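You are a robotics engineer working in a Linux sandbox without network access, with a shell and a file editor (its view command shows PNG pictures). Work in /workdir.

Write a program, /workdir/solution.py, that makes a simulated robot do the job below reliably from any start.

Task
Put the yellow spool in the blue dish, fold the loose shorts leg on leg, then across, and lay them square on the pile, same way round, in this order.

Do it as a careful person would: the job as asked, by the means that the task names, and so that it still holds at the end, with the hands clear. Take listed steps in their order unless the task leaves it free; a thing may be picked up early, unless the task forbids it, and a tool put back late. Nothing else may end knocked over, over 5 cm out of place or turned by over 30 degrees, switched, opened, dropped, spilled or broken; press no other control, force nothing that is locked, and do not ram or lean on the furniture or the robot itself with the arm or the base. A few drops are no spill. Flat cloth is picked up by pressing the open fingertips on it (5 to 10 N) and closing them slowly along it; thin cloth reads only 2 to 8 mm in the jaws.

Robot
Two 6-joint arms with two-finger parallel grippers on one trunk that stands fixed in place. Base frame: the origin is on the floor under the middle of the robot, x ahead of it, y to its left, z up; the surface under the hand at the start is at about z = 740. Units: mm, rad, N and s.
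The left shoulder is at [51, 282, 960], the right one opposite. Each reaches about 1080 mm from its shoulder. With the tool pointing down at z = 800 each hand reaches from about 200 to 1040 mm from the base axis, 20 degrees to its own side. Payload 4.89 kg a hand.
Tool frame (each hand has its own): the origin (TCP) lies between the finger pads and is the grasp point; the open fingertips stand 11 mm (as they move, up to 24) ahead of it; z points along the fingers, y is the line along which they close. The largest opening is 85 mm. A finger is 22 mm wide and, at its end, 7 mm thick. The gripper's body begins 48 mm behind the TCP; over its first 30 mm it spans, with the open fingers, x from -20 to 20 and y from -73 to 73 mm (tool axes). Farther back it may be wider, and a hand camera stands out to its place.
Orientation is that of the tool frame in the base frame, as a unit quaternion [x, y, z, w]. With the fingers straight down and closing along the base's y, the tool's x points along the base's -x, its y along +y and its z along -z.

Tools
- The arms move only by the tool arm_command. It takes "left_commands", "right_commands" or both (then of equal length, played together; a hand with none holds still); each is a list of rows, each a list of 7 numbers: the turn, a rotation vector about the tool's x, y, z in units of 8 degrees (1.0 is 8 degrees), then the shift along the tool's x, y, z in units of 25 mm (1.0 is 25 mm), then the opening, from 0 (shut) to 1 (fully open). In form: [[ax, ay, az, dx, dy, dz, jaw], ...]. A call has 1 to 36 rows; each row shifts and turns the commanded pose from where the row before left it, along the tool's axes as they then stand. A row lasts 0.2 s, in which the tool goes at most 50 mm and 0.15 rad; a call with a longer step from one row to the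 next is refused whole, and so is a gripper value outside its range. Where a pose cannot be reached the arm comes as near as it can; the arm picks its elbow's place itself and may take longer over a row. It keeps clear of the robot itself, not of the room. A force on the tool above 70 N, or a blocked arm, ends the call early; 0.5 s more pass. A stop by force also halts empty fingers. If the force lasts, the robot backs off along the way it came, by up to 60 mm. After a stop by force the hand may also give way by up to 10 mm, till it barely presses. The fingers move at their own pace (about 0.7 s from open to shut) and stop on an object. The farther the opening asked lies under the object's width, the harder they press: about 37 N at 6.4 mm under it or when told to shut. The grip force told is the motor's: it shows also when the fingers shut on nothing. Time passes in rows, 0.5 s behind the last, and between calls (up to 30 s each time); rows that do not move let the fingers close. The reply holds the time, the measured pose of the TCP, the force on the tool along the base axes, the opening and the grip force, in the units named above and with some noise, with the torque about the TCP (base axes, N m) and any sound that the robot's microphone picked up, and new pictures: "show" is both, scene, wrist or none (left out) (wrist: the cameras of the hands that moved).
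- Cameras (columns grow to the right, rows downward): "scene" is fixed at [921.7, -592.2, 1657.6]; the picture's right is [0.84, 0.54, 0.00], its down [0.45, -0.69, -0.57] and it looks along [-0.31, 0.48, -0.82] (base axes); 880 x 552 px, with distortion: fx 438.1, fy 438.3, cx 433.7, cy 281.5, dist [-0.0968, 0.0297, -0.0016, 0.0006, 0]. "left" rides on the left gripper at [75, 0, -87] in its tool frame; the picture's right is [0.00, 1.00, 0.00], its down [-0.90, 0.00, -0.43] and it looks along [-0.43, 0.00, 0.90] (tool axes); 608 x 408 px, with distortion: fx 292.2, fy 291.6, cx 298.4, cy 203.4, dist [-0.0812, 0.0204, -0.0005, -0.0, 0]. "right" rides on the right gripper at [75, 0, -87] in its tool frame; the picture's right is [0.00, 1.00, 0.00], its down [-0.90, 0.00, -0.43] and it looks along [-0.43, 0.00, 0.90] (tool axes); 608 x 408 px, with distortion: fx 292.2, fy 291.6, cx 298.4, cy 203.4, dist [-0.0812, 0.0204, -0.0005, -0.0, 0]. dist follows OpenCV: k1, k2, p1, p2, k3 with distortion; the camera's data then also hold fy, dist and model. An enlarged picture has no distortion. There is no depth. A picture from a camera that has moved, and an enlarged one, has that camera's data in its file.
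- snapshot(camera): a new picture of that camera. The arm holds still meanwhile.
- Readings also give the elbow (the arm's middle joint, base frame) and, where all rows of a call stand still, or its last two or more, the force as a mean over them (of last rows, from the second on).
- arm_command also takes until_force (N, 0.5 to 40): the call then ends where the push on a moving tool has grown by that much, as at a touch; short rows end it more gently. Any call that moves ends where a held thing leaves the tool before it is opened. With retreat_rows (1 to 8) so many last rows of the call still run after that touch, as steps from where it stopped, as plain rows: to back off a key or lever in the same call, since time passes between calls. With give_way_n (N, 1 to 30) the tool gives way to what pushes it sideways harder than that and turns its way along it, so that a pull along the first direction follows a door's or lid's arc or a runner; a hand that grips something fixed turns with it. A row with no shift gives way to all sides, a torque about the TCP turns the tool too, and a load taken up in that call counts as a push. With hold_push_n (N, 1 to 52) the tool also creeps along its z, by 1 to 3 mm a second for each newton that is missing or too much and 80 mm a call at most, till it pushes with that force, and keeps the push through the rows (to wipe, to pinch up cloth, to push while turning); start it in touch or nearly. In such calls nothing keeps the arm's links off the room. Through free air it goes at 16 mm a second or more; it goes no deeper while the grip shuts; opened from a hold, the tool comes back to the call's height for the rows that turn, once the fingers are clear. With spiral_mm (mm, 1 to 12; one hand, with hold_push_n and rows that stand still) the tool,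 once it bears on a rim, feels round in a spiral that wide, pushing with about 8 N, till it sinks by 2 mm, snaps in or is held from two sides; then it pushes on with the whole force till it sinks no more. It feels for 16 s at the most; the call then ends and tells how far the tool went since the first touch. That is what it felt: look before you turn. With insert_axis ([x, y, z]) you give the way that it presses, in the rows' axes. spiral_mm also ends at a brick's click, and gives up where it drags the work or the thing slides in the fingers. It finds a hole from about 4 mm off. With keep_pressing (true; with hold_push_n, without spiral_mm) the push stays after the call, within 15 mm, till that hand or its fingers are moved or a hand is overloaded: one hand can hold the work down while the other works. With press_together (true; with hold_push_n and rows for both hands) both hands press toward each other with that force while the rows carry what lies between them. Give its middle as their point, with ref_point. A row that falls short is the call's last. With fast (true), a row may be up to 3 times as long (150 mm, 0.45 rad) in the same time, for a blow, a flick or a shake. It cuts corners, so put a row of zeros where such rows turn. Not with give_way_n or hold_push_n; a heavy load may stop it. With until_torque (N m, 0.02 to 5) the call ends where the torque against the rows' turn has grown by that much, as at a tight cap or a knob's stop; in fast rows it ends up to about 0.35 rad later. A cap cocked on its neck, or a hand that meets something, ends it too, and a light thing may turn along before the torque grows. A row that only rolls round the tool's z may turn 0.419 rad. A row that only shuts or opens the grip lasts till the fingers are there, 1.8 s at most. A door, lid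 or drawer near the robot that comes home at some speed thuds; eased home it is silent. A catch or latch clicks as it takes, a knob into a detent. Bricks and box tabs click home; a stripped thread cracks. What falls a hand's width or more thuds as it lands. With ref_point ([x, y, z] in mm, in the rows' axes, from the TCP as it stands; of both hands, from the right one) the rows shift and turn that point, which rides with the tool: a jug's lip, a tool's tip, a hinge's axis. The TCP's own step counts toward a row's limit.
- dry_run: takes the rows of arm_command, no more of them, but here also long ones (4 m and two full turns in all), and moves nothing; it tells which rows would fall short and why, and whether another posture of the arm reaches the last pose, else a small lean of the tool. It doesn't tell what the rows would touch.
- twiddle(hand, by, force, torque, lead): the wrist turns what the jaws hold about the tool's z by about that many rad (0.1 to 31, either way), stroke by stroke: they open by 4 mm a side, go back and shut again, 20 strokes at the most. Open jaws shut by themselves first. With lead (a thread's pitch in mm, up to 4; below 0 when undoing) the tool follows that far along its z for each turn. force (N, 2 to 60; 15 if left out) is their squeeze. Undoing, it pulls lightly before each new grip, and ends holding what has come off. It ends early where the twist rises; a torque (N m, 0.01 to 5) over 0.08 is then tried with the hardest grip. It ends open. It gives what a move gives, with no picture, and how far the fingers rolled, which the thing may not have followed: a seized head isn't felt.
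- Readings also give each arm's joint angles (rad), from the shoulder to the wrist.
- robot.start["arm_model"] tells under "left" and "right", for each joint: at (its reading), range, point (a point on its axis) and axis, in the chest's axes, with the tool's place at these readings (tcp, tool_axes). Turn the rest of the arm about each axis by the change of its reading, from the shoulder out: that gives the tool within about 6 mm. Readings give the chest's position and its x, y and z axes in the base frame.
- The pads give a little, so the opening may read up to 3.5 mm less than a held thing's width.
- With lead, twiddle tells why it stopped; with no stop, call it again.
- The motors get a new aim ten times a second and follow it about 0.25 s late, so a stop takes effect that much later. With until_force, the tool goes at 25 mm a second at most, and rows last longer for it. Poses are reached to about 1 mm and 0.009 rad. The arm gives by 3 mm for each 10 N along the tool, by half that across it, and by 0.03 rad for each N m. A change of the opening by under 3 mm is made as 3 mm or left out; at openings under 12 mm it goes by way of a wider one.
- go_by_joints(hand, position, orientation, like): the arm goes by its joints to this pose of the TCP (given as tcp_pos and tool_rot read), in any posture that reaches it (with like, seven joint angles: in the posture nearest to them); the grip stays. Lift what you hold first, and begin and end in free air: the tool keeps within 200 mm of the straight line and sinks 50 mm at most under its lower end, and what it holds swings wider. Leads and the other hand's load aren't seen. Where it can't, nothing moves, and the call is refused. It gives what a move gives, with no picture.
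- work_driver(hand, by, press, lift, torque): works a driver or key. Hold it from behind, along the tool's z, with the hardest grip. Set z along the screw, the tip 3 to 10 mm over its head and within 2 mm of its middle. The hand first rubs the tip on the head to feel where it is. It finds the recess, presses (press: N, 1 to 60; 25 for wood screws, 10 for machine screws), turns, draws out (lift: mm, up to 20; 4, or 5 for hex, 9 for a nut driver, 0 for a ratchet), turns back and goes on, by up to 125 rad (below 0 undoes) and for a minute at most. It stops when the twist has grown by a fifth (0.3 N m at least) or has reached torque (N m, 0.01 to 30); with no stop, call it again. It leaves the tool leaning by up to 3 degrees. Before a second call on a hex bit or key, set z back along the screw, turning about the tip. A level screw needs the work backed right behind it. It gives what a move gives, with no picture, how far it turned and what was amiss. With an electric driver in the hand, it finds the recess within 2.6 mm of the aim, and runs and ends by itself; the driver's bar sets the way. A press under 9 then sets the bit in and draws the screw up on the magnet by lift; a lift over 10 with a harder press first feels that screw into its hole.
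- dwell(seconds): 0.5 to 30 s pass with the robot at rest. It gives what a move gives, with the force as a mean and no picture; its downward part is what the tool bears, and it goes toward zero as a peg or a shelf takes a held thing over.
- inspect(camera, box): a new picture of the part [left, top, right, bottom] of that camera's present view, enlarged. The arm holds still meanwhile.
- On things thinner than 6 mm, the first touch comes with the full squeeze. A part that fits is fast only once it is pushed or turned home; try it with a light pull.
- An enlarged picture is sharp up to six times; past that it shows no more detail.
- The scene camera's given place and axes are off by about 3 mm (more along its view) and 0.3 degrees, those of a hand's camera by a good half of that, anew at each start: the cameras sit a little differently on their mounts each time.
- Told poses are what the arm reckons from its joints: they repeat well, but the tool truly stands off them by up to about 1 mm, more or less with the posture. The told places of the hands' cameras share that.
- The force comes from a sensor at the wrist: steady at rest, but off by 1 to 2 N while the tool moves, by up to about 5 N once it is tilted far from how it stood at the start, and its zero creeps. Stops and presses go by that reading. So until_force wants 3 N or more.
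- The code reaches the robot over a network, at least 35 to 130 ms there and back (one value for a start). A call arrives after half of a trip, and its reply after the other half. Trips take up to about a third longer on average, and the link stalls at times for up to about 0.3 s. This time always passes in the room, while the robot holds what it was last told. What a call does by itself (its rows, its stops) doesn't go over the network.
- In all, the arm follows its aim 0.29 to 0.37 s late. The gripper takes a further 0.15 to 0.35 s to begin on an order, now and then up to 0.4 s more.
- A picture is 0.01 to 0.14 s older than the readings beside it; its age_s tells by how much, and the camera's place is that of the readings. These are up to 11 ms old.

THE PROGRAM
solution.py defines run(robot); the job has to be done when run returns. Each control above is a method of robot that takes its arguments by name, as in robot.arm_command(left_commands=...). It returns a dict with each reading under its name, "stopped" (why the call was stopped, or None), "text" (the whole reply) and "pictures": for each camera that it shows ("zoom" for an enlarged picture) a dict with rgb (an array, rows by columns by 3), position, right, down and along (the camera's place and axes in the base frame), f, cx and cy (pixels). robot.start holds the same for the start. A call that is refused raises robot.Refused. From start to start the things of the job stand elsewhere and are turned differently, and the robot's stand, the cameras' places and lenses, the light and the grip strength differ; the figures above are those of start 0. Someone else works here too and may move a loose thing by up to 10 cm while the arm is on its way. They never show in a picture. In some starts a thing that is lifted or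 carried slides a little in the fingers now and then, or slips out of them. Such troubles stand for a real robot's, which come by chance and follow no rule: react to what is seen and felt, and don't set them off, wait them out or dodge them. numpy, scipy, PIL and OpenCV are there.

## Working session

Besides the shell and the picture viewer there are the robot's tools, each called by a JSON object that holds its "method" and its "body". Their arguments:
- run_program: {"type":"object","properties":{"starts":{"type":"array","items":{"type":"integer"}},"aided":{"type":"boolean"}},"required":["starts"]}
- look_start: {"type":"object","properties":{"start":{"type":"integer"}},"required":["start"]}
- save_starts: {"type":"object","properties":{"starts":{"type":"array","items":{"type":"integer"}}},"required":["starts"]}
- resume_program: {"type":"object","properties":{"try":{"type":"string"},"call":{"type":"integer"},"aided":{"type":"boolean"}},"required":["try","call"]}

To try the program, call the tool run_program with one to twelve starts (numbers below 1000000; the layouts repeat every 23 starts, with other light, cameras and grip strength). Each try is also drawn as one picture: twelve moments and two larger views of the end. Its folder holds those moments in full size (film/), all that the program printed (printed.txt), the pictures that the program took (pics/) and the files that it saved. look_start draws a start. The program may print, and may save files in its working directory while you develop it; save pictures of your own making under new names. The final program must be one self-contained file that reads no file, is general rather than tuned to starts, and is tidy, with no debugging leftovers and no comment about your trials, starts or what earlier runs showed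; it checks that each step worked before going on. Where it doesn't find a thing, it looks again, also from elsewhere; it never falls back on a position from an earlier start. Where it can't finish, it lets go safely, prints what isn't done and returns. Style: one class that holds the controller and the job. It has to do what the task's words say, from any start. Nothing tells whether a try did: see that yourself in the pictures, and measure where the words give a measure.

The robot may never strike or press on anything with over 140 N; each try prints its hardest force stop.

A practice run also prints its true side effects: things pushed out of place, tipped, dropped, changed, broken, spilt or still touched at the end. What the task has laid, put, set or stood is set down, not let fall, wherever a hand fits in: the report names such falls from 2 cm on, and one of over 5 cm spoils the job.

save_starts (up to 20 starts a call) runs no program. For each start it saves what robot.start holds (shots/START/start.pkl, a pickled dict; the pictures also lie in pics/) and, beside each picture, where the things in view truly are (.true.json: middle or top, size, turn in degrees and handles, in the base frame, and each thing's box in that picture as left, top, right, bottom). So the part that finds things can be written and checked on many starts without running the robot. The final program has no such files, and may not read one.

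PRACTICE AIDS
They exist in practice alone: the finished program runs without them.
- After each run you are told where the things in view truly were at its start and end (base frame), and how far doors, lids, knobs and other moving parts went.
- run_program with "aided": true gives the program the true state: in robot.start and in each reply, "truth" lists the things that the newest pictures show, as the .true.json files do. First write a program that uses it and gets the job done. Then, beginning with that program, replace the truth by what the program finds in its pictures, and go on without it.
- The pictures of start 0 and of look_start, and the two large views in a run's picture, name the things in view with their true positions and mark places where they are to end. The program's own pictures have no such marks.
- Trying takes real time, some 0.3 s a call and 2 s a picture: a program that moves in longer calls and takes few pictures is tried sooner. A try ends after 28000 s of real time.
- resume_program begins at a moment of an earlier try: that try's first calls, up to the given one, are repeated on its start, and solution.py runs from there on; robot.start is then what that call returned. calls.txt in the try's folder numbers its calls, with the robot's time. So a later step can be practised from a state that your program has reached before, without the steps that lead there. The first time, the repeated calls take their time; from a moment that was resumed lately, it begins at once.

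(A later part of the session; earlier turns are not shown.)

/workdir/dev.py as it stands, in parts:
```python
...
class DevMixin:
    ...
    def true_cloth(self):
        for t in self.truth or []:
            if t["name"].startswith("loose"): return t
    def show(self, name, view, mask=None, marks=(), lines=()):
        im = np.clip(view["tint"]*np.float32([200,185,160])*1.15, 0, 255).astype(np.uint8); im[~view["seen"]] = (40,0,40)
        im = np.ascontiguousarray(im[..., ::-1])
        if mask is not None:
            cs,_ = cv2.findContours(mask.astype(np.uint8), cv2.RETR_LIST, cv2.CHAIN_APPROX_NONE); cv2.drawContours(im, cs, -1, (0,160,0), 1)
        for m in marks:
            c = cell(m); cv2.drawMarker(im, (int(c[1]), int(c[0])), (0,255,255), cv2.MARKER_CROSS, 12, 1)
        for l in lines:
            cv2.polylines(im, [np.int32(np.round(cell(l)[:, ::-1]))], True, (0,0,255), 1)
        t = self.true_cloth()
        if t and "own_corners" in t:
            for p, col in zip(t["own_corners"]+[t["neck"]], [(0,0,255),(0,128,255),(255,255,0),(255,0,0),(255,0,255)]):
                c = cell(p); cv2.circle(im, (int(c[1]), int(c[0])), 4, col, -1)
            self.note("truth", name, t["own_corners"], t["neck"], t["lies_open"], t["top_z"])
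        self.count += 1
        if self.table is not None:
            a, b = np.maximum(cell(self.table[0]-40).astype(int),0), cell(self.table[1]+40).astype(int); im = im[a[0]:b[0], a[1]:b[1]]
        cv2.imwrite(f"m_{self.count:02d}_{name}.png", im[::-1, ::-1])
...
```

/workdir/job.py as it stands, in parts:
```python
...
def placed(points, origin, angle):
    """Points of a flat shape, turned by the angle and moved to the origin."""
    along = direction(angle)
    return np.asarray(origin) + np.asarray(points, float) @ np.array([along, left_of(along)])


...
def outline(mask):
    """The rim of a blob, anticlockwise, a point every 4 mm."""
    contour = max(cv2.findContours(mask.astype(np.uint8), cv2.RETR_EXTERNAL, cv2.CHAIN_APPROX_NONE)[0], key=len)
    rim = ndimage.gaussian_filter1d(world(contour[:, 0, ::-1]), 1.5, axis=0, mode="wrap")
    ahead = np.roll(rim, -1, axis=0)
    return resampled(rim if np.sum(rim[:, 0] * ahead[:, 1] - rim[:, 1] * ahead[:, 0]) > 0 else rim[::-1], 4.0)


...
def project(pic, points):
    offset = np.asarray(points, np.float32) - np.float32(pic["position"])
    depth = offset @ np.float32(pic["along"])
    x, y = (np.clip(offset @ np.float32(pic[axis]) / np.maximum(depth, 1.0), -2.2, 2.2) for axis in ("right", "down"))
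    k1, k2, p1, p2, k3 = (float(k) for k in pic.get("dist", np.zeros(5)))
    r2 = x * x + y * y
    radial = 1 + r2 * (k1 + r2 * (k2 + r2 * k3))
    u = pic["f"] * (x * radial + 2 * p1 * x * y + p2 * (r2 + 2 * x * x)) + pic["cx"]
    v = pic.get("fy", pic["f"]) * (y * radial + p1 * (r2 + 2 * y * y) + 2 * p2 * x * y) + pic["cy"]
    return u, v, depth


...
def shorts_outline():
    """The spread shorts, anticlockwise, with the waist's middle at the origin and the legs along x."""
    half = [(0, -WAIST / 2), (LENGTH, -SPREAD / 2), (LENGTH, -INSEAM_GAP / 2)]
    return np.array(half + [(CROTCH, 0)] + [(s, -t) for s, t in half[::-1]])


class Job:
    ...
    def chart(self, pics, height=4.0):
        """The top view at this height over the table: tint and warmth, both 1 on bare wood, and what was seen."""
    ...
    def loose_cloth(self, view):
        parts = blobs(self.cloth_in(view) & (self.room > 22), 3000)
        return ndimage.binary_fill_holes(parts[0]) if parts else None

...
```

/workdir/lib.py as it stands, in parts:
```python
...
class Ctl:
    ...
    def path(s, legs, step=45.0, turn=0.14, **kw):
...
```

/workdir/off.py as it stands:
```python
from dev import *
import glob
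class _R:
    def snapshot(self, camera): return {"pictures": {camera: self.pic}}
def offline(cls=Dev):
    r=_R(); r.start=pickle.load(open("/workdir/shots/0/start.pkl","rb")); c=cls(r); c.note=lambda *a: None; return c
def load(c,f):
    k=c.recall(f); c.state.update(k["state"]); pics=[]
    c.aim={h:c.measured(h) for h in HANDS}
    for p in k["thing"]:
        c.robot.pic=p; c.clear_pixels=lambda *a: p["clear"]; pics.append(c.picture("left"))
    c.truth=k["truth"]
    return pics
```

View /workdir/v/s.jpg

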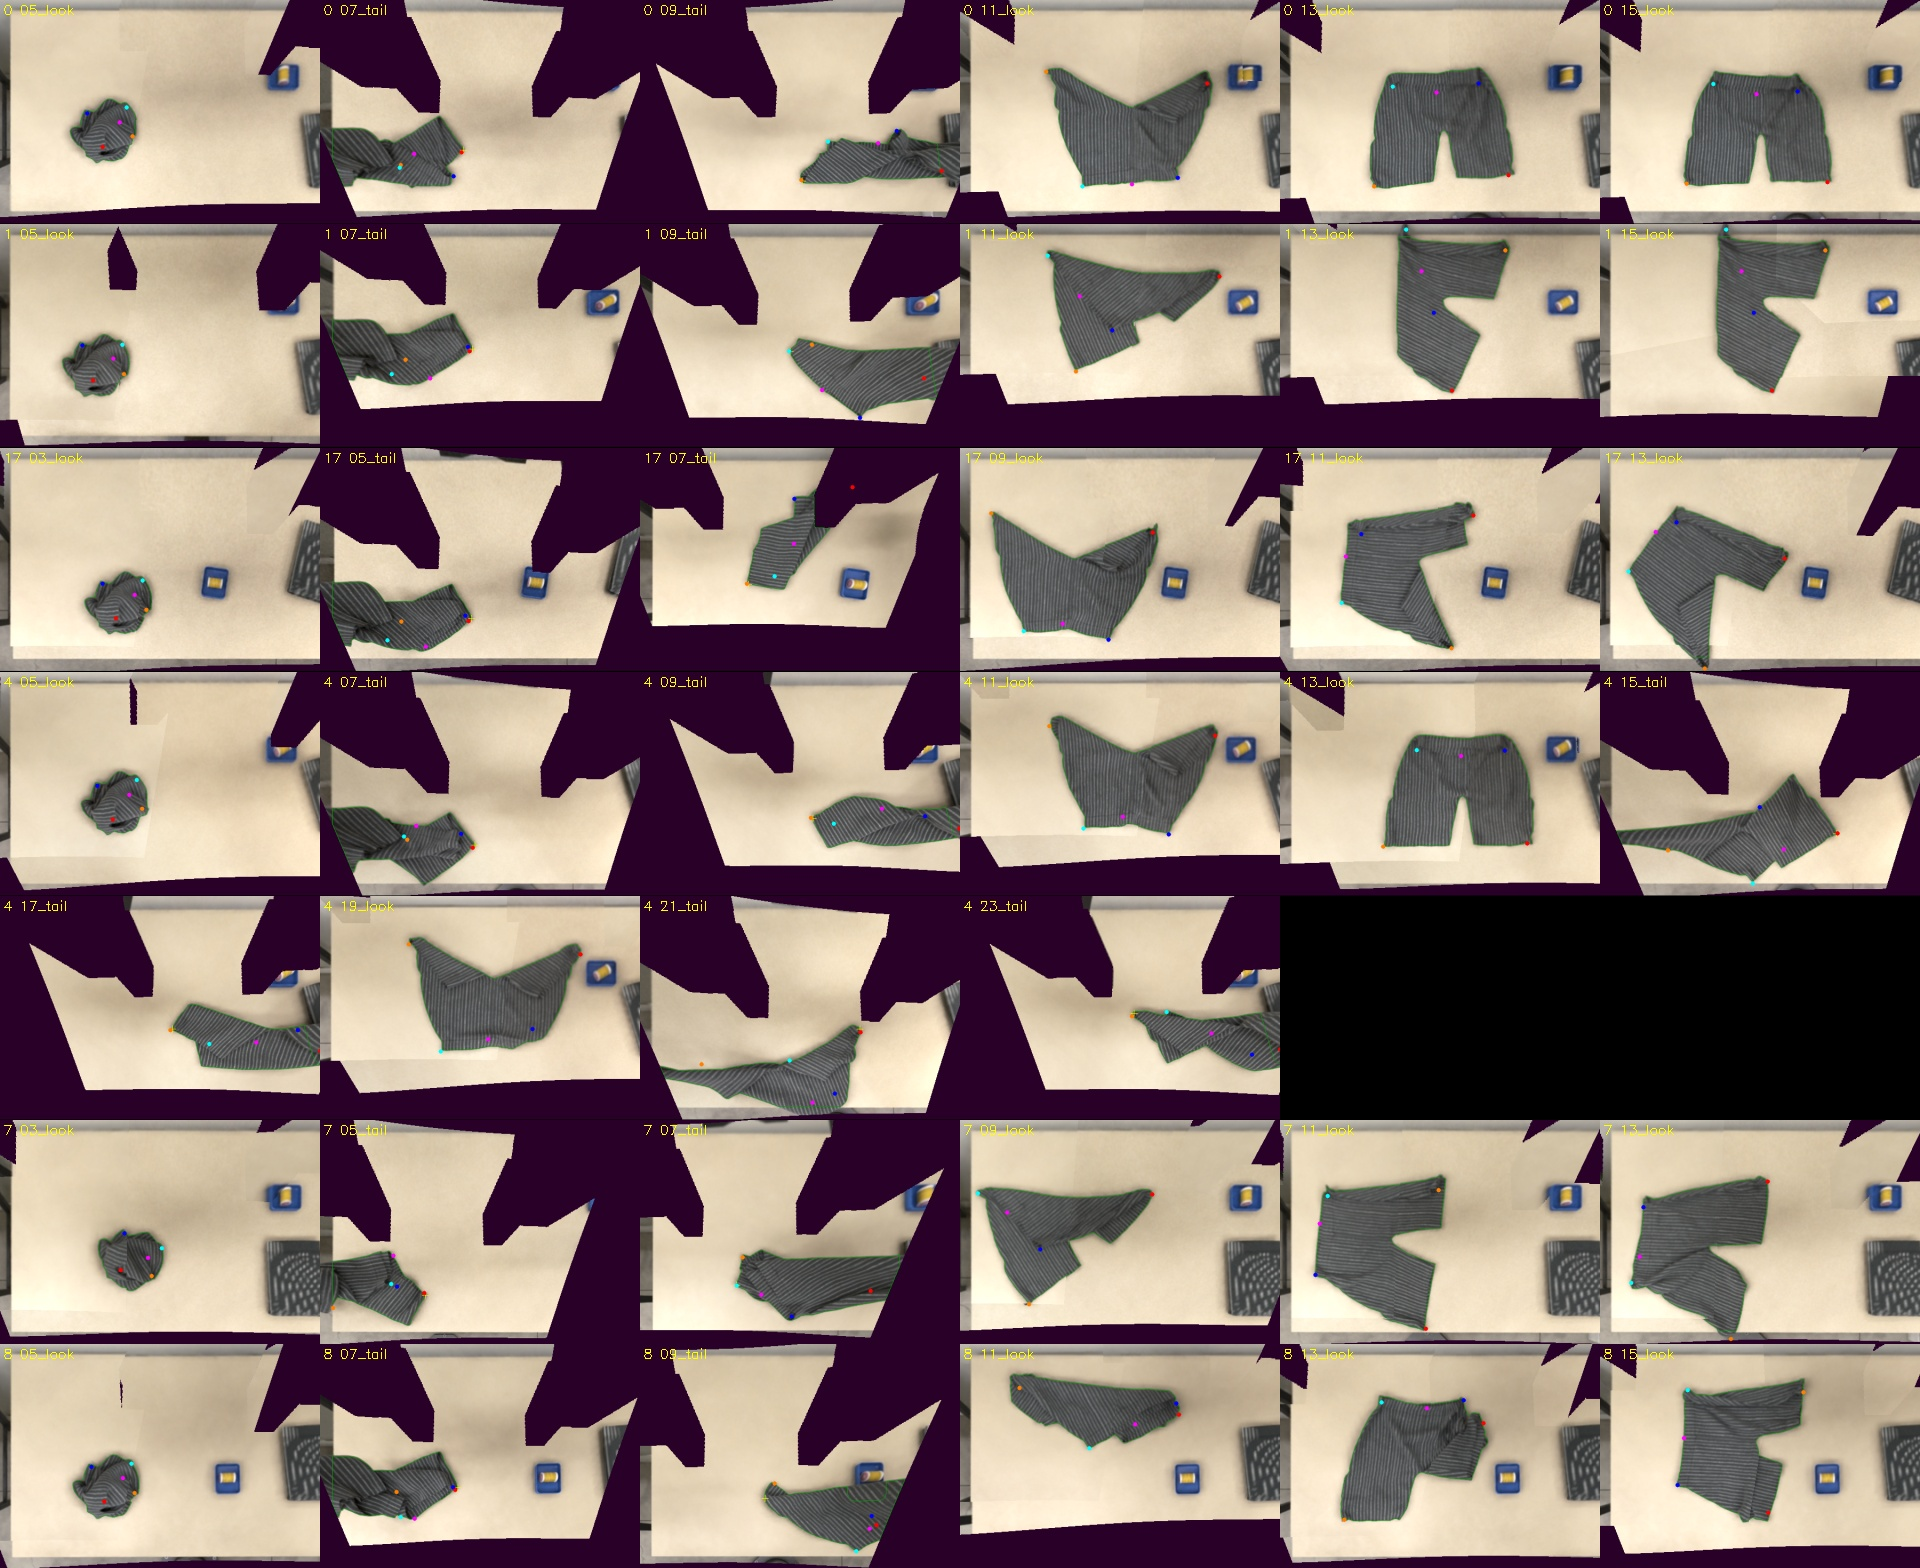

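```bash
cd /workdir; cat > zoom.py <<'EOF'
import sys; sys.path.insert(0,"/workdir")
from off import *
c=offline(); ims=[]; out,half,px=sys.argv[1],float(sys.argv[2]),int(sys.argv[3])
for f in sys.argv[4:]:
    f,*ctr=f.split("@"); pics=load(c,glob.glob(f)[0]); mid=np.array([float(x) for x in ctr[0].split(",")]) if ctr else np.r_[c.shorts_at,746]
    g=np.linspace(half,-half,px); P=np.dstack([*np.meshgrid(mid[0]+g,mid[1]+g,indexing="ij"),np.full((px,px),mid[2])])
    im=np.zeros((px,px,3),np.float32); best=np.full((px,px),np.inf)
    for p in pics:
        u,v,d=(a.astype(np.float32) for a in project(p,P)); cost=np.hypot(1.5*np.linalg.norm(P[...,:2]-p["position"][:2],axis=2),p["position"][2]-740)
        use=(cv2.remap(p["clear"].astype(np.uint8),u,v,0)>0)&(cost<best); wood=np.median((p["rgb"]/np.maximum(p["tint"],1e-3)).reshape(-1,3),axis=0)
        im[use]=(cv2.remap(p["rgb"].astype(np.float32),u,v,cv2.INTER_CUBIC)/wood)[use]; best[use]=cost[use]
    im=np.ascontiguousarray((np.clip(im*[1.0,.92,.8],0,1)**0.7*255).astype(np.uint8)[...,::-1]); t=c.true_cloth()
    if t and "own_corners" in t:
        for q,col in zip(t["own_corners"]+[t["neck"]],[(0,0,255),(0,128,255),(255,255,0),(255,0,0),(255,0,255)]):
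            o=(half-(np.array(q[:2])-mid[:2]))/(2*half)*px; cv2.circle(im,(int(o[1]),int(o[0])),3,col,-1); cv2.putText(im,str(int(q[2]-740)),(int(o[1])+4,int(o[0])),0,0.45,col,1)
    cv2.putText(im,f[5:-4],(3,14),0,0.45,(255,0,0),1); ims.append(im)
n=max(1,1920//px); ims+=[np.zeros_like(ims[0])]*(-len(ims)%min(n,len(ims)))
cv2.imwrite(out,np.vstack([np.hstack(ims[i:i+n]) for i in range(0,len(ims),n)]))
EOF
python3 zoom.py v/s.jpg 350 640 'runs/009_start0/k_12*' 'runs/009_start0/k_14*' 'runs/009_start4/k_12*' 'runs/009_start0/k_10*' 'runs/009_start7/k_10*' 'runs/009_start4/k_18*'; grep -B6 -A3 ERROR runs/009_start1/log.txt | cut -c1-330 | head -24; sed -n '/112.8/,/138.2/p' runs/009_start0/log.txt | grep cmd | cut -c1-250; grep " fit " runs/009_start4/log.txt | cut -c1-200
```

```text
[ 1833  150.0]  cmd 16  L[666, 302, 1308] g84.7 F[1.0, -0.9, -1.1] R[593, -118, 1307] g84.7 F[0.7, -0.5, -0.2] miss 2  
[ 1837  150.0] kept 12 look
[ 1837  150.0] truth look [[370.0, 93.0, 744.0], [896.0, -107.0, 778.0], [974.0, 265.0, 786.0], [663.0, 160.0, 741.0]] [818.0, 206.0, 741.0] 0.66 786.0
[ 1838  150.0] fit [ 736.7 -152.3] 98.51650337802174 170.7238696025258 area 158356 edges []
[ 1845  153.8]  cmd 10  R[430, -520, 1142] g84.7 F[0.5, 0.7, 0.1] miss 2  
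[ 1852  157.0]  cmd 12  L[919, 278, 859] g45.9 F[-0.6, -0.6, 0.3] miss 26 stopped in row 12 (left hand): the force on the tool passed its limit at 70 N (the readings are from after the stop); the commanded pose is now the measured one 
[ 1852  157.0] ERROR stopped in row 12 (left hand): the force on the tool passed its limit at 70 N (the readings are from after the stop); the commanded pose is now the measured one
[ 1855  158.5]  cmd 2  L[919, 278, 859] g51.1 F[0.3, -0.2, -1.1] miss 1  
[ 1861  162.6]  cmd 13  L[432, 519, 1143] g51.1 F[-0.4, -1.0, -1.2] miss 4  
[ 1865  164.3]  cmd 2  R[430, -520, 1142] g50.7 F[0.2, -0.2, -0.5] miss 0  
--
[ 1877  170.5]  cmd 3  L[588, 318, 1303] g85.1 F[0.2, -1.0, -0.7] R[702, -159, 1330] g85.1 F[-0.5, 0.3, -0.6] miss 3  
[ 1880  170.5] kept 14 look
[ 1880  170.5] truth look [[370.0, 93.0, 744.0], [896.0, -107.0, 778.0], [974.0, 265.0, 786.0], [663.0, 160.0, 741.0]] [818.0, 206.0, 741.0] 0.66 786.0
[ 1881  170.5] fit [ 736.9 -152.1] 98.61112317132608 170.22849048066888 area 158224 edges []
[ 1888  174.8]  cmd 11  R[430, -520, 1140] g85.1 F[0.3, -0.6, -1.0] miss 0  
[ 1894  178.2]  cmd 13  L[918, 277, 850] g45.5 F[0.5, 0.0, -0.4] miss 20 stopped in row 13 (left hand): the force on the tool passed its limit at 75 N (the readings are from after the stop); the commanded pose is now the measured one 
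[ 1894  178.2] ERROR stopped in row 13 (left hand): the force on the tool passed its limit at 75 N (the readings are from after the stop); the commanded pose is now the measured one
[ 1896  179.5]  cmd 2  L[917, 278, 859] g50.7 F[-0.2, 0.3, -1.6] miss 1  
[ 1903  183.6]  cmd 13  L[433, 519, 1144] g50.7 F[0.4, -0.6, -0.1] miss 5  
[ 1906  185.3]  cmd 2  R[431, -520, 1140] g51.1 F[0.0, -0.6, -0.1] miss 1  
[  997  112.8]  cmd 11  L[661, 260, 1309] g85.3 F[-0.5, -0.2, -0.5] R[616, -157, 1305] g85.3 F[0.2, 0.2, -0.3] miss 1  
[ 1008  117.0]  cmd 11  L[463, 203, 837] g46.0 F[-0.8, -0.2, 0.3] R[492, -107, 836] g46.3 F[-0.3, 0.1, 0.2] miss 2  
[ 1018  118.4]  cmd 3  L[463, 203, 767] g46.0 F[-1.0, -0.3, 0.2] R[492, -106, 767] g46.3 F[0.3, -0.1, 1.3] miss 2  
[ 1067  121.0]  cmd 5 {'hold_push_n': 7.0} L[466, 186, 767] g8.8 F[-2.1, -0.9, 12.4] R[491, -90, 767] g6.0 F[0.3, -1.2, 10.6] miss 1  
[ 1086  122.2]  cmd 2  L[465, 187, 792] g8.3 F[-0.9, 0.0, -0.9] R[491, -91, 792] g6.0 F[0.1, -0.1, -0.5] miss 5  
[ 1147  125.5]  cmd 13  L[302, 237, 1254] g8.1 F[-1.4, -1.1, -1.2] R[299, -39, 1254] g6.0 F[0.1, 0.4, -1.1] miss 5  
[ 1173  126.8]  cmd 5 {'until_force': 4} L[302, 244, 1254] g8.3 F[-0.8, -2.5, -1.4] R[299, -47, 1253] g6.0 F[0.4, 2.4, -1.7] miss 38 stopped in row 3 (right hand): the force on the tool changed by as much as was asked; the commanded pose now lies on 
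[ 1284  132.0]  cmd 22  L[848, 244, 772] g8.3 F[-2.0, -1.1, 2.8] R[850, -44, 775] g6.0 F[-0.4, 1.0, 1.4] miss 6  
[ 1331  134.1]  cmd 4  L[849, 244, 846] g40.3 F[-0.6, 0.3, -0.1] R[850, -44, 849] g40.0 F[0.6, 0.0, -0.3] miss 6  
[ 1343  138.2]  cmd 12  L[652, 302, 1308] g84.8 F[-0.6, 0.0, -0.8] R[595, -110, 1307] g85.3 F[0.0, -0.4, 0.3] miss 3  
[   77   46.2] fit [344.8 367.3] -24.749171260320423 310.1373489342579 area 40564 edges []
[ 1145  129.8] fit [678.2 -81.4] 60.013066733799455 257.68638246657906 area 164524 edges [{'kind': 'waist', 'score': np.float64(0.7129900504222091), 'ends': array([[564.8, 309.4],
[ 1594  157.6] fit [963.5 102.7] -179.8885477978327 67.55503564491346 area 193000 edges []
[ 2882  233.5] fit [765.9 391.9] -78.05079486062489 226.5274500462503 area 163872 edges []
```

View /workdir/v/s.jpg

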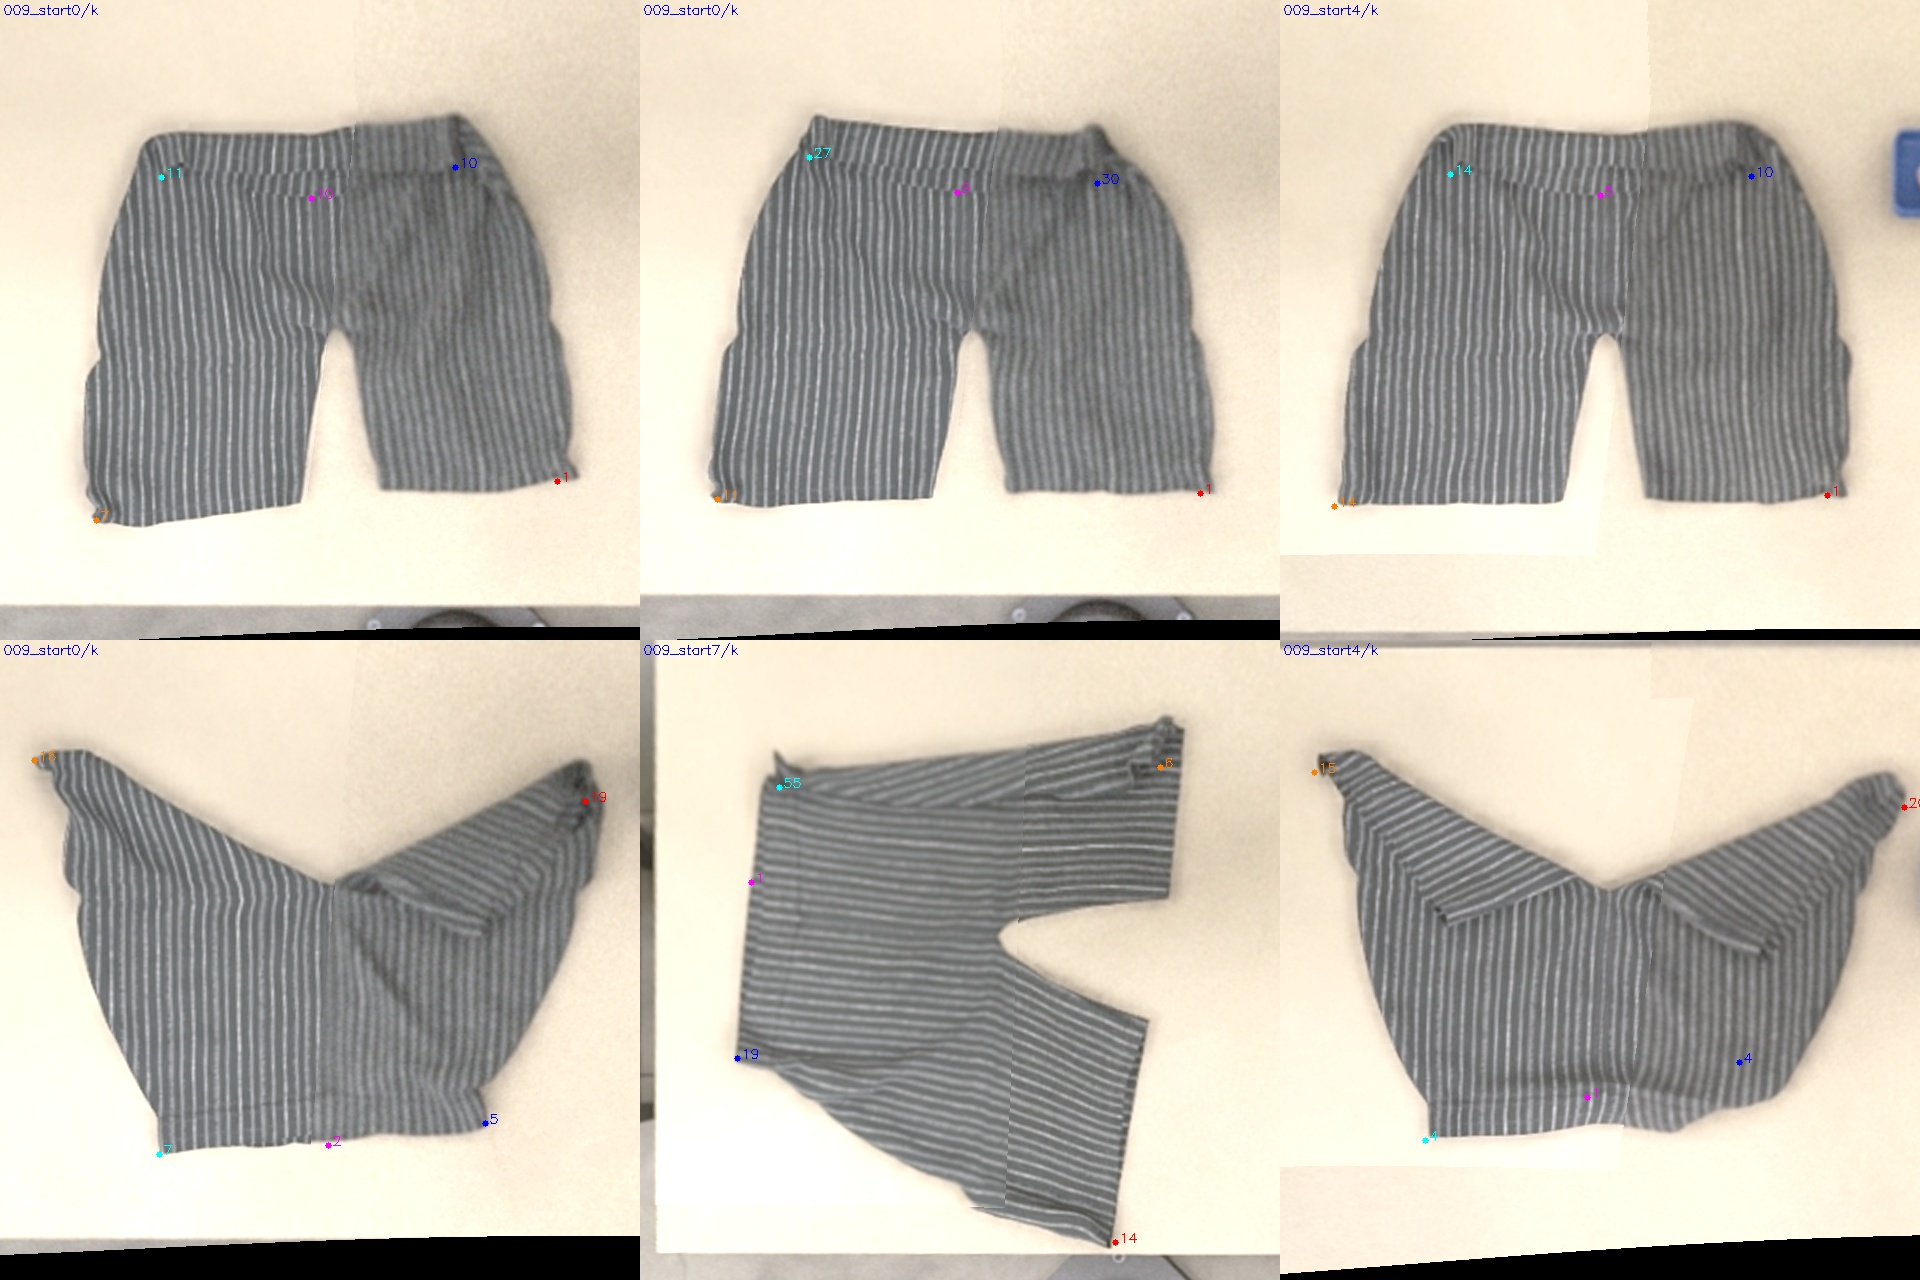

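```bash
cd /workdir; sed -n '/ 37.8\]/,/112.8\]/p' runs/009_start0/log.txt | grep cmd | cut -c1-150; grep -h "survey\|\]\] [TF]" runs/009_start1/log.txt | head -3 | cut -c1-100; sed -n '1,8p;52,60p' runs/009_start0/calls.txt | cut -c1-160; grep -h "span\|diagonal" runs/009*/log.txt | cut -c1-80 | head -30; python3 zoom.py v/s.jpg 300 480 'runs/009_start1/k_12*@850,200,746' 'runs/009_start1/k_06*@500,100,746' 'runs/009_start1/k_08*@500,100,746' 'runs/009_start7/k_06*@500,100,746'
```

```text
[   65   37.8]  cmd 13  L[681, 474, 1309] g85.3 F[-1.1, -0.1, -0.1] R[586, -61, 1311] g85.3 F[-0.2, -1.0, 0.2] miss 1  
[   74   41.6]  cmd 11  R[430, -519, 1139] g85.3 F[0.2, 0.5, -0.2] miss 2  
[   78   44.4]  cmd 10  L[650, 284, 915] g85.3 F[-0.1, 0.5, 0.4] miss 1  
[  135   50.1]  cmd 10  L[650, 284, 815] g6.5 F[-1.4, -0.1, 0.6] miss 0  
[  147   51.2]  cmd 2  L[649, 284, 875] g6.5 F[-0.8, 0.2, -1.0] miss 0  
[  257   60.1]  cmd 36  L[528, 386, 984] g6.0 F[-0.4, -0.4, -1.8] R[517, -130, 1130] g85.3 F[0.6, -0.5, 0.2] miss 1  
[  275   61.6]  cmd 4  L[528, 480, 930] g6.0 F[-1.0, -0.5, -1.7] R[552, 26, 1127] g85.3 F[0.6, 0.3, 0.2] miss 1  
[  314   64.6]  cmd 10  R[586, 172, 836] g46.3 F[-0.3, -0.2, 0.0] miss 0  
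[  331   65.9]  cmd 3  R[586, 172, 766] g46.3 F[0.2, -0.5, 0.1] miss 0  
[  391   69.4]  cmd 5 {'hold_push_n': 7.0} R[586, 172, 766] g2.3 F[-1.0, 0.5, 7.9] miss 1  
[  405   70.6]  cmd 2  R[586, 172, 792] g2.3 F[-0.2, -0.1, -1.3] miss 4  
[  428   72.6]  cmd 3  L[528, 480, 989] g60.1 F[-0.8, -0.2, -0.8] R[586, 172, 853] g2.3 F[-0.3, -0.1, -1.5] miss 3  
[  542   81.5]  cmd 36  L[550, 42, 1127] g85.3 F[-1.4, -0.1, 0.4] R[528, -447, 1080] g2.3 F[-0.4, 0.5, -0.2] miss 3  
[  570   84.7]  cmd 7  L[479, 62, 836] g45.5 F[-0.4, -0.4, -0.5] miss 1  
[  581   86.0]  cmd 3  L[479, 61, 767] g45.5 F[-0.5, 0.1, 0.4] miss 1  
[  714   93.7]  cmd 5 {'hold_push_n': 7.0} L[479, 61, 768] g7.5 F[0.5, 0.2, 7.1] miss 2  
[  749   95.5]  cmd 2  L[479, 62, 794] g3.6 F[-0.7, 0.1, -0.4] miss 4  
[  820   99.4]  cmd 14  L[299, 339, 1267] g3.6 F[-0.5, -1.3, -2.2] R[300, -235, 1269] g2.3 F[0.7, 0.6, -1.3] miss 5  
[  872  102.4]  cmd 6 {'until_force': 4} L[300, 387, 1266] g3.6 F[-1.1, -3.6, -1.0] R[300, -282, 1269] g2.3 F[-0.5, 2.9, -0.6] miss 18 stopped in row 
[  961  107.7]  cmd 23  L[847, 352, 771] g3.6 F[-1.9, -0.5, 3.2] R[848, -250, 771] g2.3 F[-0.6, 0.7, 1.7] miss 3  
[  992  109.8]  cmd 4  L[847, 352, 845] g40.3 F[-1.4, 0.8, -0.6] R[848, -250, 846] g40.3 F[0.0, -0.2, -0.1] miss 2  
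[  997  112.8]  cmd 11  L[661, 260, 1309] g85.3 F[-0.5, -0.2, -0.5] R[616, -157, 1305] g85.3 F[0.2, 0.2, -0.3] miss 1  
[    6    2.6] truth survey [[408.0, 389.0, 741.0], [432.0, 273.0, 741.0], [543.0, 279.0, 744.0], [5
[    6    2.6] [[256.0, -900.0], [954.0, 700.0]] False
[   11    4.5] truth survey [[408.0, 389.0, 741.0], [432.0, 273.0, 741.0], [543.0, 279.0, 744.0], [5
1 2.4 s arm_command
2 2.4 s snapshot
3 2.5 s snapshot
4 4.1 s arm_command
5 4.1 s snapshot
6 4.2 s snapshot
7 6.3 s arm_command
8 6.4 s snapshot
52 109.8 s arm_command
53 112.8 s arm_command
54 112.8 s snapshot
55 112.9 s snapshot
56 117.0 s arm_command
57 118.4 s arm_command
58 121.0 s arm_command
59 122.2 s arm_command
60 125.5 s arm_command
[  749   95.5] diagonal lay [848.  50.] 0
[  872  102.4] span 600
[ 1173  126.8] span 283.2173415166068
[ 1599  155.2] span 283.6007716039174
[ 2138  183.9] span 382.27700419061335
[ 1027  103.5] diagonal lay [850.  75.] -5
[ 1137  110.0] span 600
[ 1587  137.4] span 405.5007859726509
[  755   89.8] diagonal lay [946. 250.] -5
[  903   98.4] span 600
[ 1313  128.3] span 409.44605639531443
[ 1903  160.7] span 429.5539852406786
[ 2527  191.6] span 406.16553453902947
[  888  110.0] diagonal lay [948. 125.] -5
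[  993  117.5] span 600
[ 1410  145.8] span 281.8275004205088
[ 2749  215.4] diagonal lay [948. 125.] -5
[ 2812  222.6] span 600
[ 3610  304.7] diagonal lay [948. 125.] -5
[ 3751  313.0] span 600
[  801   90.6] diagonal lay [917.  50.] 0
[  939   97.2] span 600
[ 1284  124.0] span 399.97415359309224
[ 1780  154.4] span 429.8472907304555
[ 2289  183.2] span 269.9973201309682
[  870   94.9] diagonal lay [921. 175.] -10
[  995  102.4] span 599.4797575385334
[ 1441  130.2] span 305.4195111986489
[ 1919  157.7] span 422.61060135579567
[ 2482  187.1] span 280.32727931987296
```

View /workdir/runs/009_start1/film.png

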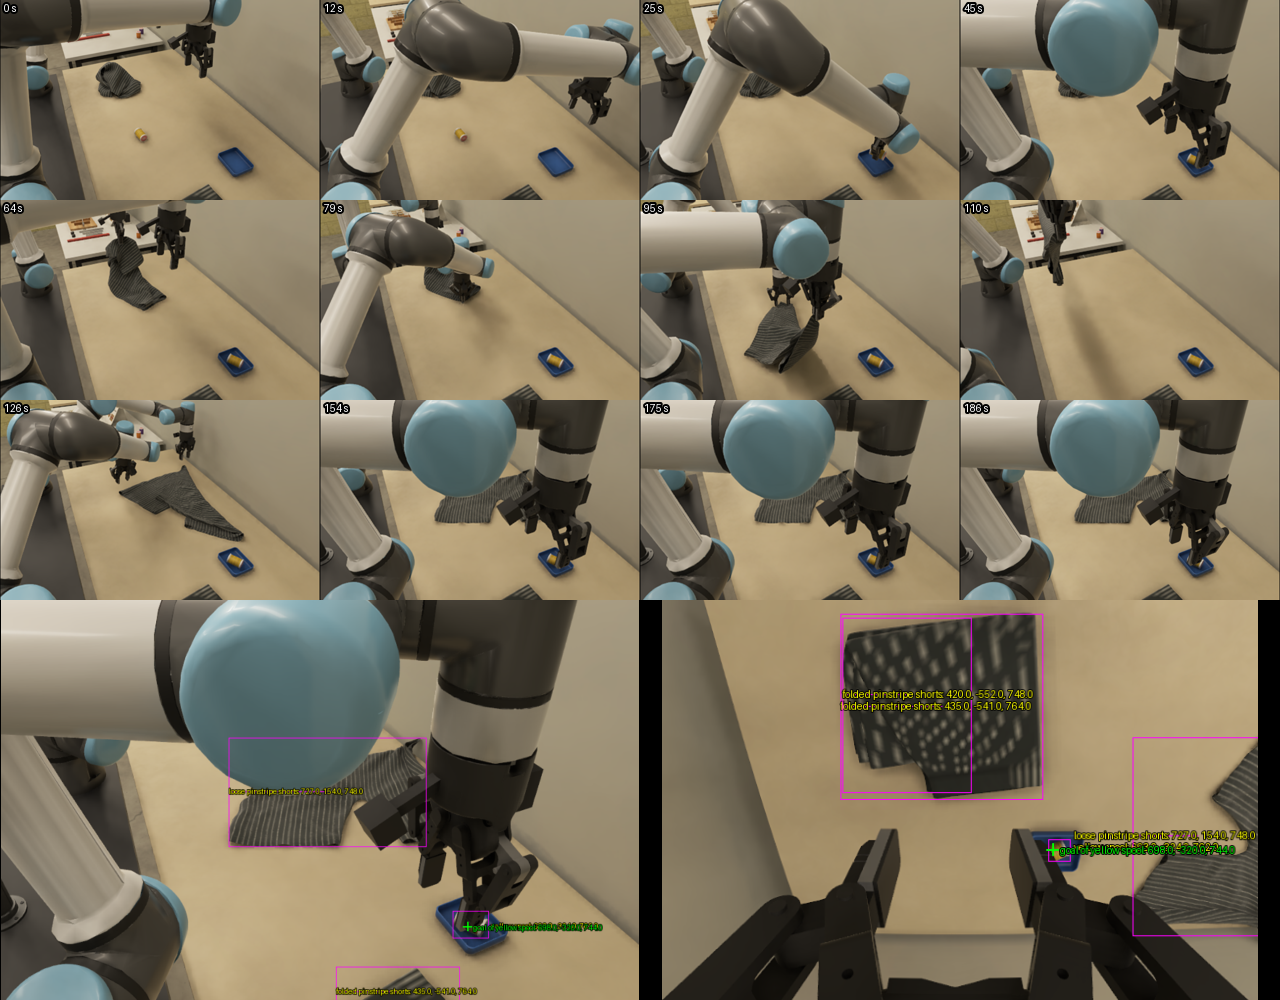

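```bash
cd /workdir; grep -v "kept\|truth" runs/009_start1/log.txt | sed -n '4,32p' | cut -c1-170; cat > v/t3.py <<'EOF'
import sys; sys.path.insert(0,"/workdir")
from off import *
c=offline()
for f in ("009_start4/k_12_look","009_start0/k_12_look","009_start0/k_14_look"):
    pics=load(c,f"/workdir/runs/{f}.pkl"); v=c.chart(pics); m=c.loose_cloth(v); o,a,_=c.fit(shorts_outline(),m); r=placed(outline(m)-o,(0,0),-a)
    s1=np.median(r[r[:,0]>r[:,0].max()-20][:,0]); r[:,0]+=462-s1
    print(f,[(s,round(np.ptp(r[abs(r[:,0]-s)<3][:,1])/2)) for s in (70,100,130,160,190,220,250,280,300,340,380,420,450)])
    mid=r[abs(r[:,1])<70]; mid=mid[mid[:,0]>200]; print("  crotch",mid[:,0].min(),[(s,round(np.ptp(mid[abs(mid[:,0]-s)<3][:,1])/2)) for s in (300,340,380,420,445)])
EOF
python3 v/t3.py; python3 zoom.py v/s.jpg 200 480 'runs/006_start1/k_03*@430,-540,772' 'runs/006_start17/k_03*@790,-550,772' 'runs/006_start21/k_03*@465,-495,772' 'runs/006_start8/k_03*@645,-520,772'
```

```text
[   11    4.5] [[256.0, -898.0], [956.0, 700.0]] False
[   14    6.7]  cmd 5  L[478, 330, 1281] g85.1 F[-0.2, -1.0, -0.9] R[478, -480, 1282] g85.1 F[0.9, -0.8, -0.2] miss 1  
[   17    6.7] [[200.0, -898.0], [956.0, 698.0]] True
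[   20    9.2]  cmd 6  L[430, 520, 1140] g85.1 F[0.5, -0.6, 0.0] miss 0  
[   23   11.9]  cmd 10  R[757, -322, 961] g85.1 F[0.4, -0.9, 0.2] miss 0  
[   27   14.3]  cmd 8  R[492, -53, 922] g85.1 F[-0.5, -1.3, -0.2] miss 1  
[   28   14.3] spool (array([432.7, -47.4]), 99.14284582799094) dish (array([ 698.9, -320.8]), 89.88814544677734)
[   30   17.5]  cmd 12  R[433, -47, 857] g72.5 F[0.1, -0.6, 0.4] miss 1  
[   36   21.1]  cmd 6  R[433, -48, 766] g35.1 F[-0.4, -0.8, -0.2] miss 0  
[   37   22.4]  cmd 3  R[432, -47, 808] g35.1 F[0.1, -0.3, -0.6] miss 0  
[   41   25.3]  cmd 11  R[699, -321, 808] g35.1 F[-0.3, 0.4, -0.3] miss 0  
[   43   25.3] over dish 1326 731 0
[   45   27.2]  cmd 5  R[698, -320, 771] g35.1 F[0.0, -0.3, 0.2] miss 1  
[   48   29.4]  cmd 5  R[699, -321, 862] g49.2 F[-0.3, -1.0, -0.7] miss 1  
[   49   30.3]  cmd 1  L[430, 520, 1140] g85.1 F[-0.3, 0.8, -0.8] miss 1  
[   54   34.0]  cmd 15  R[758, -321, 962] g85.1 F[0.5, -1.3, -0.9] miss 0  
[   57   35.0]  cmd 1  R[757, -320, 922] g85.1 F[-0.1, -0.5, 0.3] miss 1  
[   59   35.0] spool (array([ 693.1, -324.2]), 118.98711351974018) dish (array([ 701.7, -320.5]), 87.85955810546875)
[   63   38.1]  cmd 12  L[560, 562, 1301] g85.1 F[-1.2, -0.9, -0.8] R[480, 1, 1302] g85.1 F[0.0, -1.2, -0.7] miss 1  
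[   67   38.1] fit [463.1 687.7] -72.76453912359182 292.64288500170403 area 39988 edges []
[   73   42.2]  cmd 12  R[430, -519, 1141] g85.1 F[-0.7, -0.2, 0.5] miss 2  
[   77   44.9]  cmd 10  L[460, 365, 915] g85.1 F[-0.7, 0.3, -0.4] miss 1  
[  200   54.6]  cmd 10  L[460, 364, 815] g6.3 F[0.4, 0.1, 0.0] miss 1  
[  213   55.7]  cmd 2  L[460, 365, 875] g6.3 F[1.0, -0.9, -2.0] miss 1  
[  213   55.7] trail left [500. 510.] 90.0 0.0
[  327   64.4]  cmd 36  L[500, 393, 997] g5.9 F[0.3, -0.9, -2.1] R[492, -152, 1133] g85.1 F[-0.1, -0.3, 0.3] miss 1  
[  352   66.1]  cmd 5  L[500, 510, 930] g5.9 F[0.0, -1.3, -1.8] R[527, 54, 1128] g85.1 F[-0.3, -0.9, -0.1] miss 1  
[  405   69.9]  cmd 10  R[532, 188, 836] g45.5 F[-0.8, -0.7, 0.5] miss 0  
[  421   71.1]  cmd 3  R[532, 188, 767] g45.5 F[0.4, -1.5, -0.1] miss 1  
009_start4/k_12_look [(70, 188), (100, 206), (130, 219), (160, 233), (190, 242), (220, 249), (250, 255), (280, 257), (300, 270), (340, 273), (380, 275), (420, 273), (450, 276)]
  crotch 278.9759800970411 [(300, 18), (340, 25), (380, 33), (420, 40), (445, 45)]
009_start0/k_12_look [(70, 188), (100, 202), (130, 216), (160, 228), (190, 237), (220, 244), (250, 248), (280, 246), (300, 257), (340, 264), (380, 267), (420, 264), (450, 263)]
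  crotch 273.81584958621994 [(300, 19), (340, 24), (380, 31), (420, 39), (445, 44)]
009_start0/k_14_look [(70, 168), (100, 193), (130, 213), (160, 228), (190, 238), (220, 244), (250, 247), (280, 248), (300, 260), (340, 267), (380, 272), (420, 274), (450, 272)]
  crotch 281.61096537548156 [(300, 15), (340, 20), (380, 25), (420, 35), (445, 40)]
```

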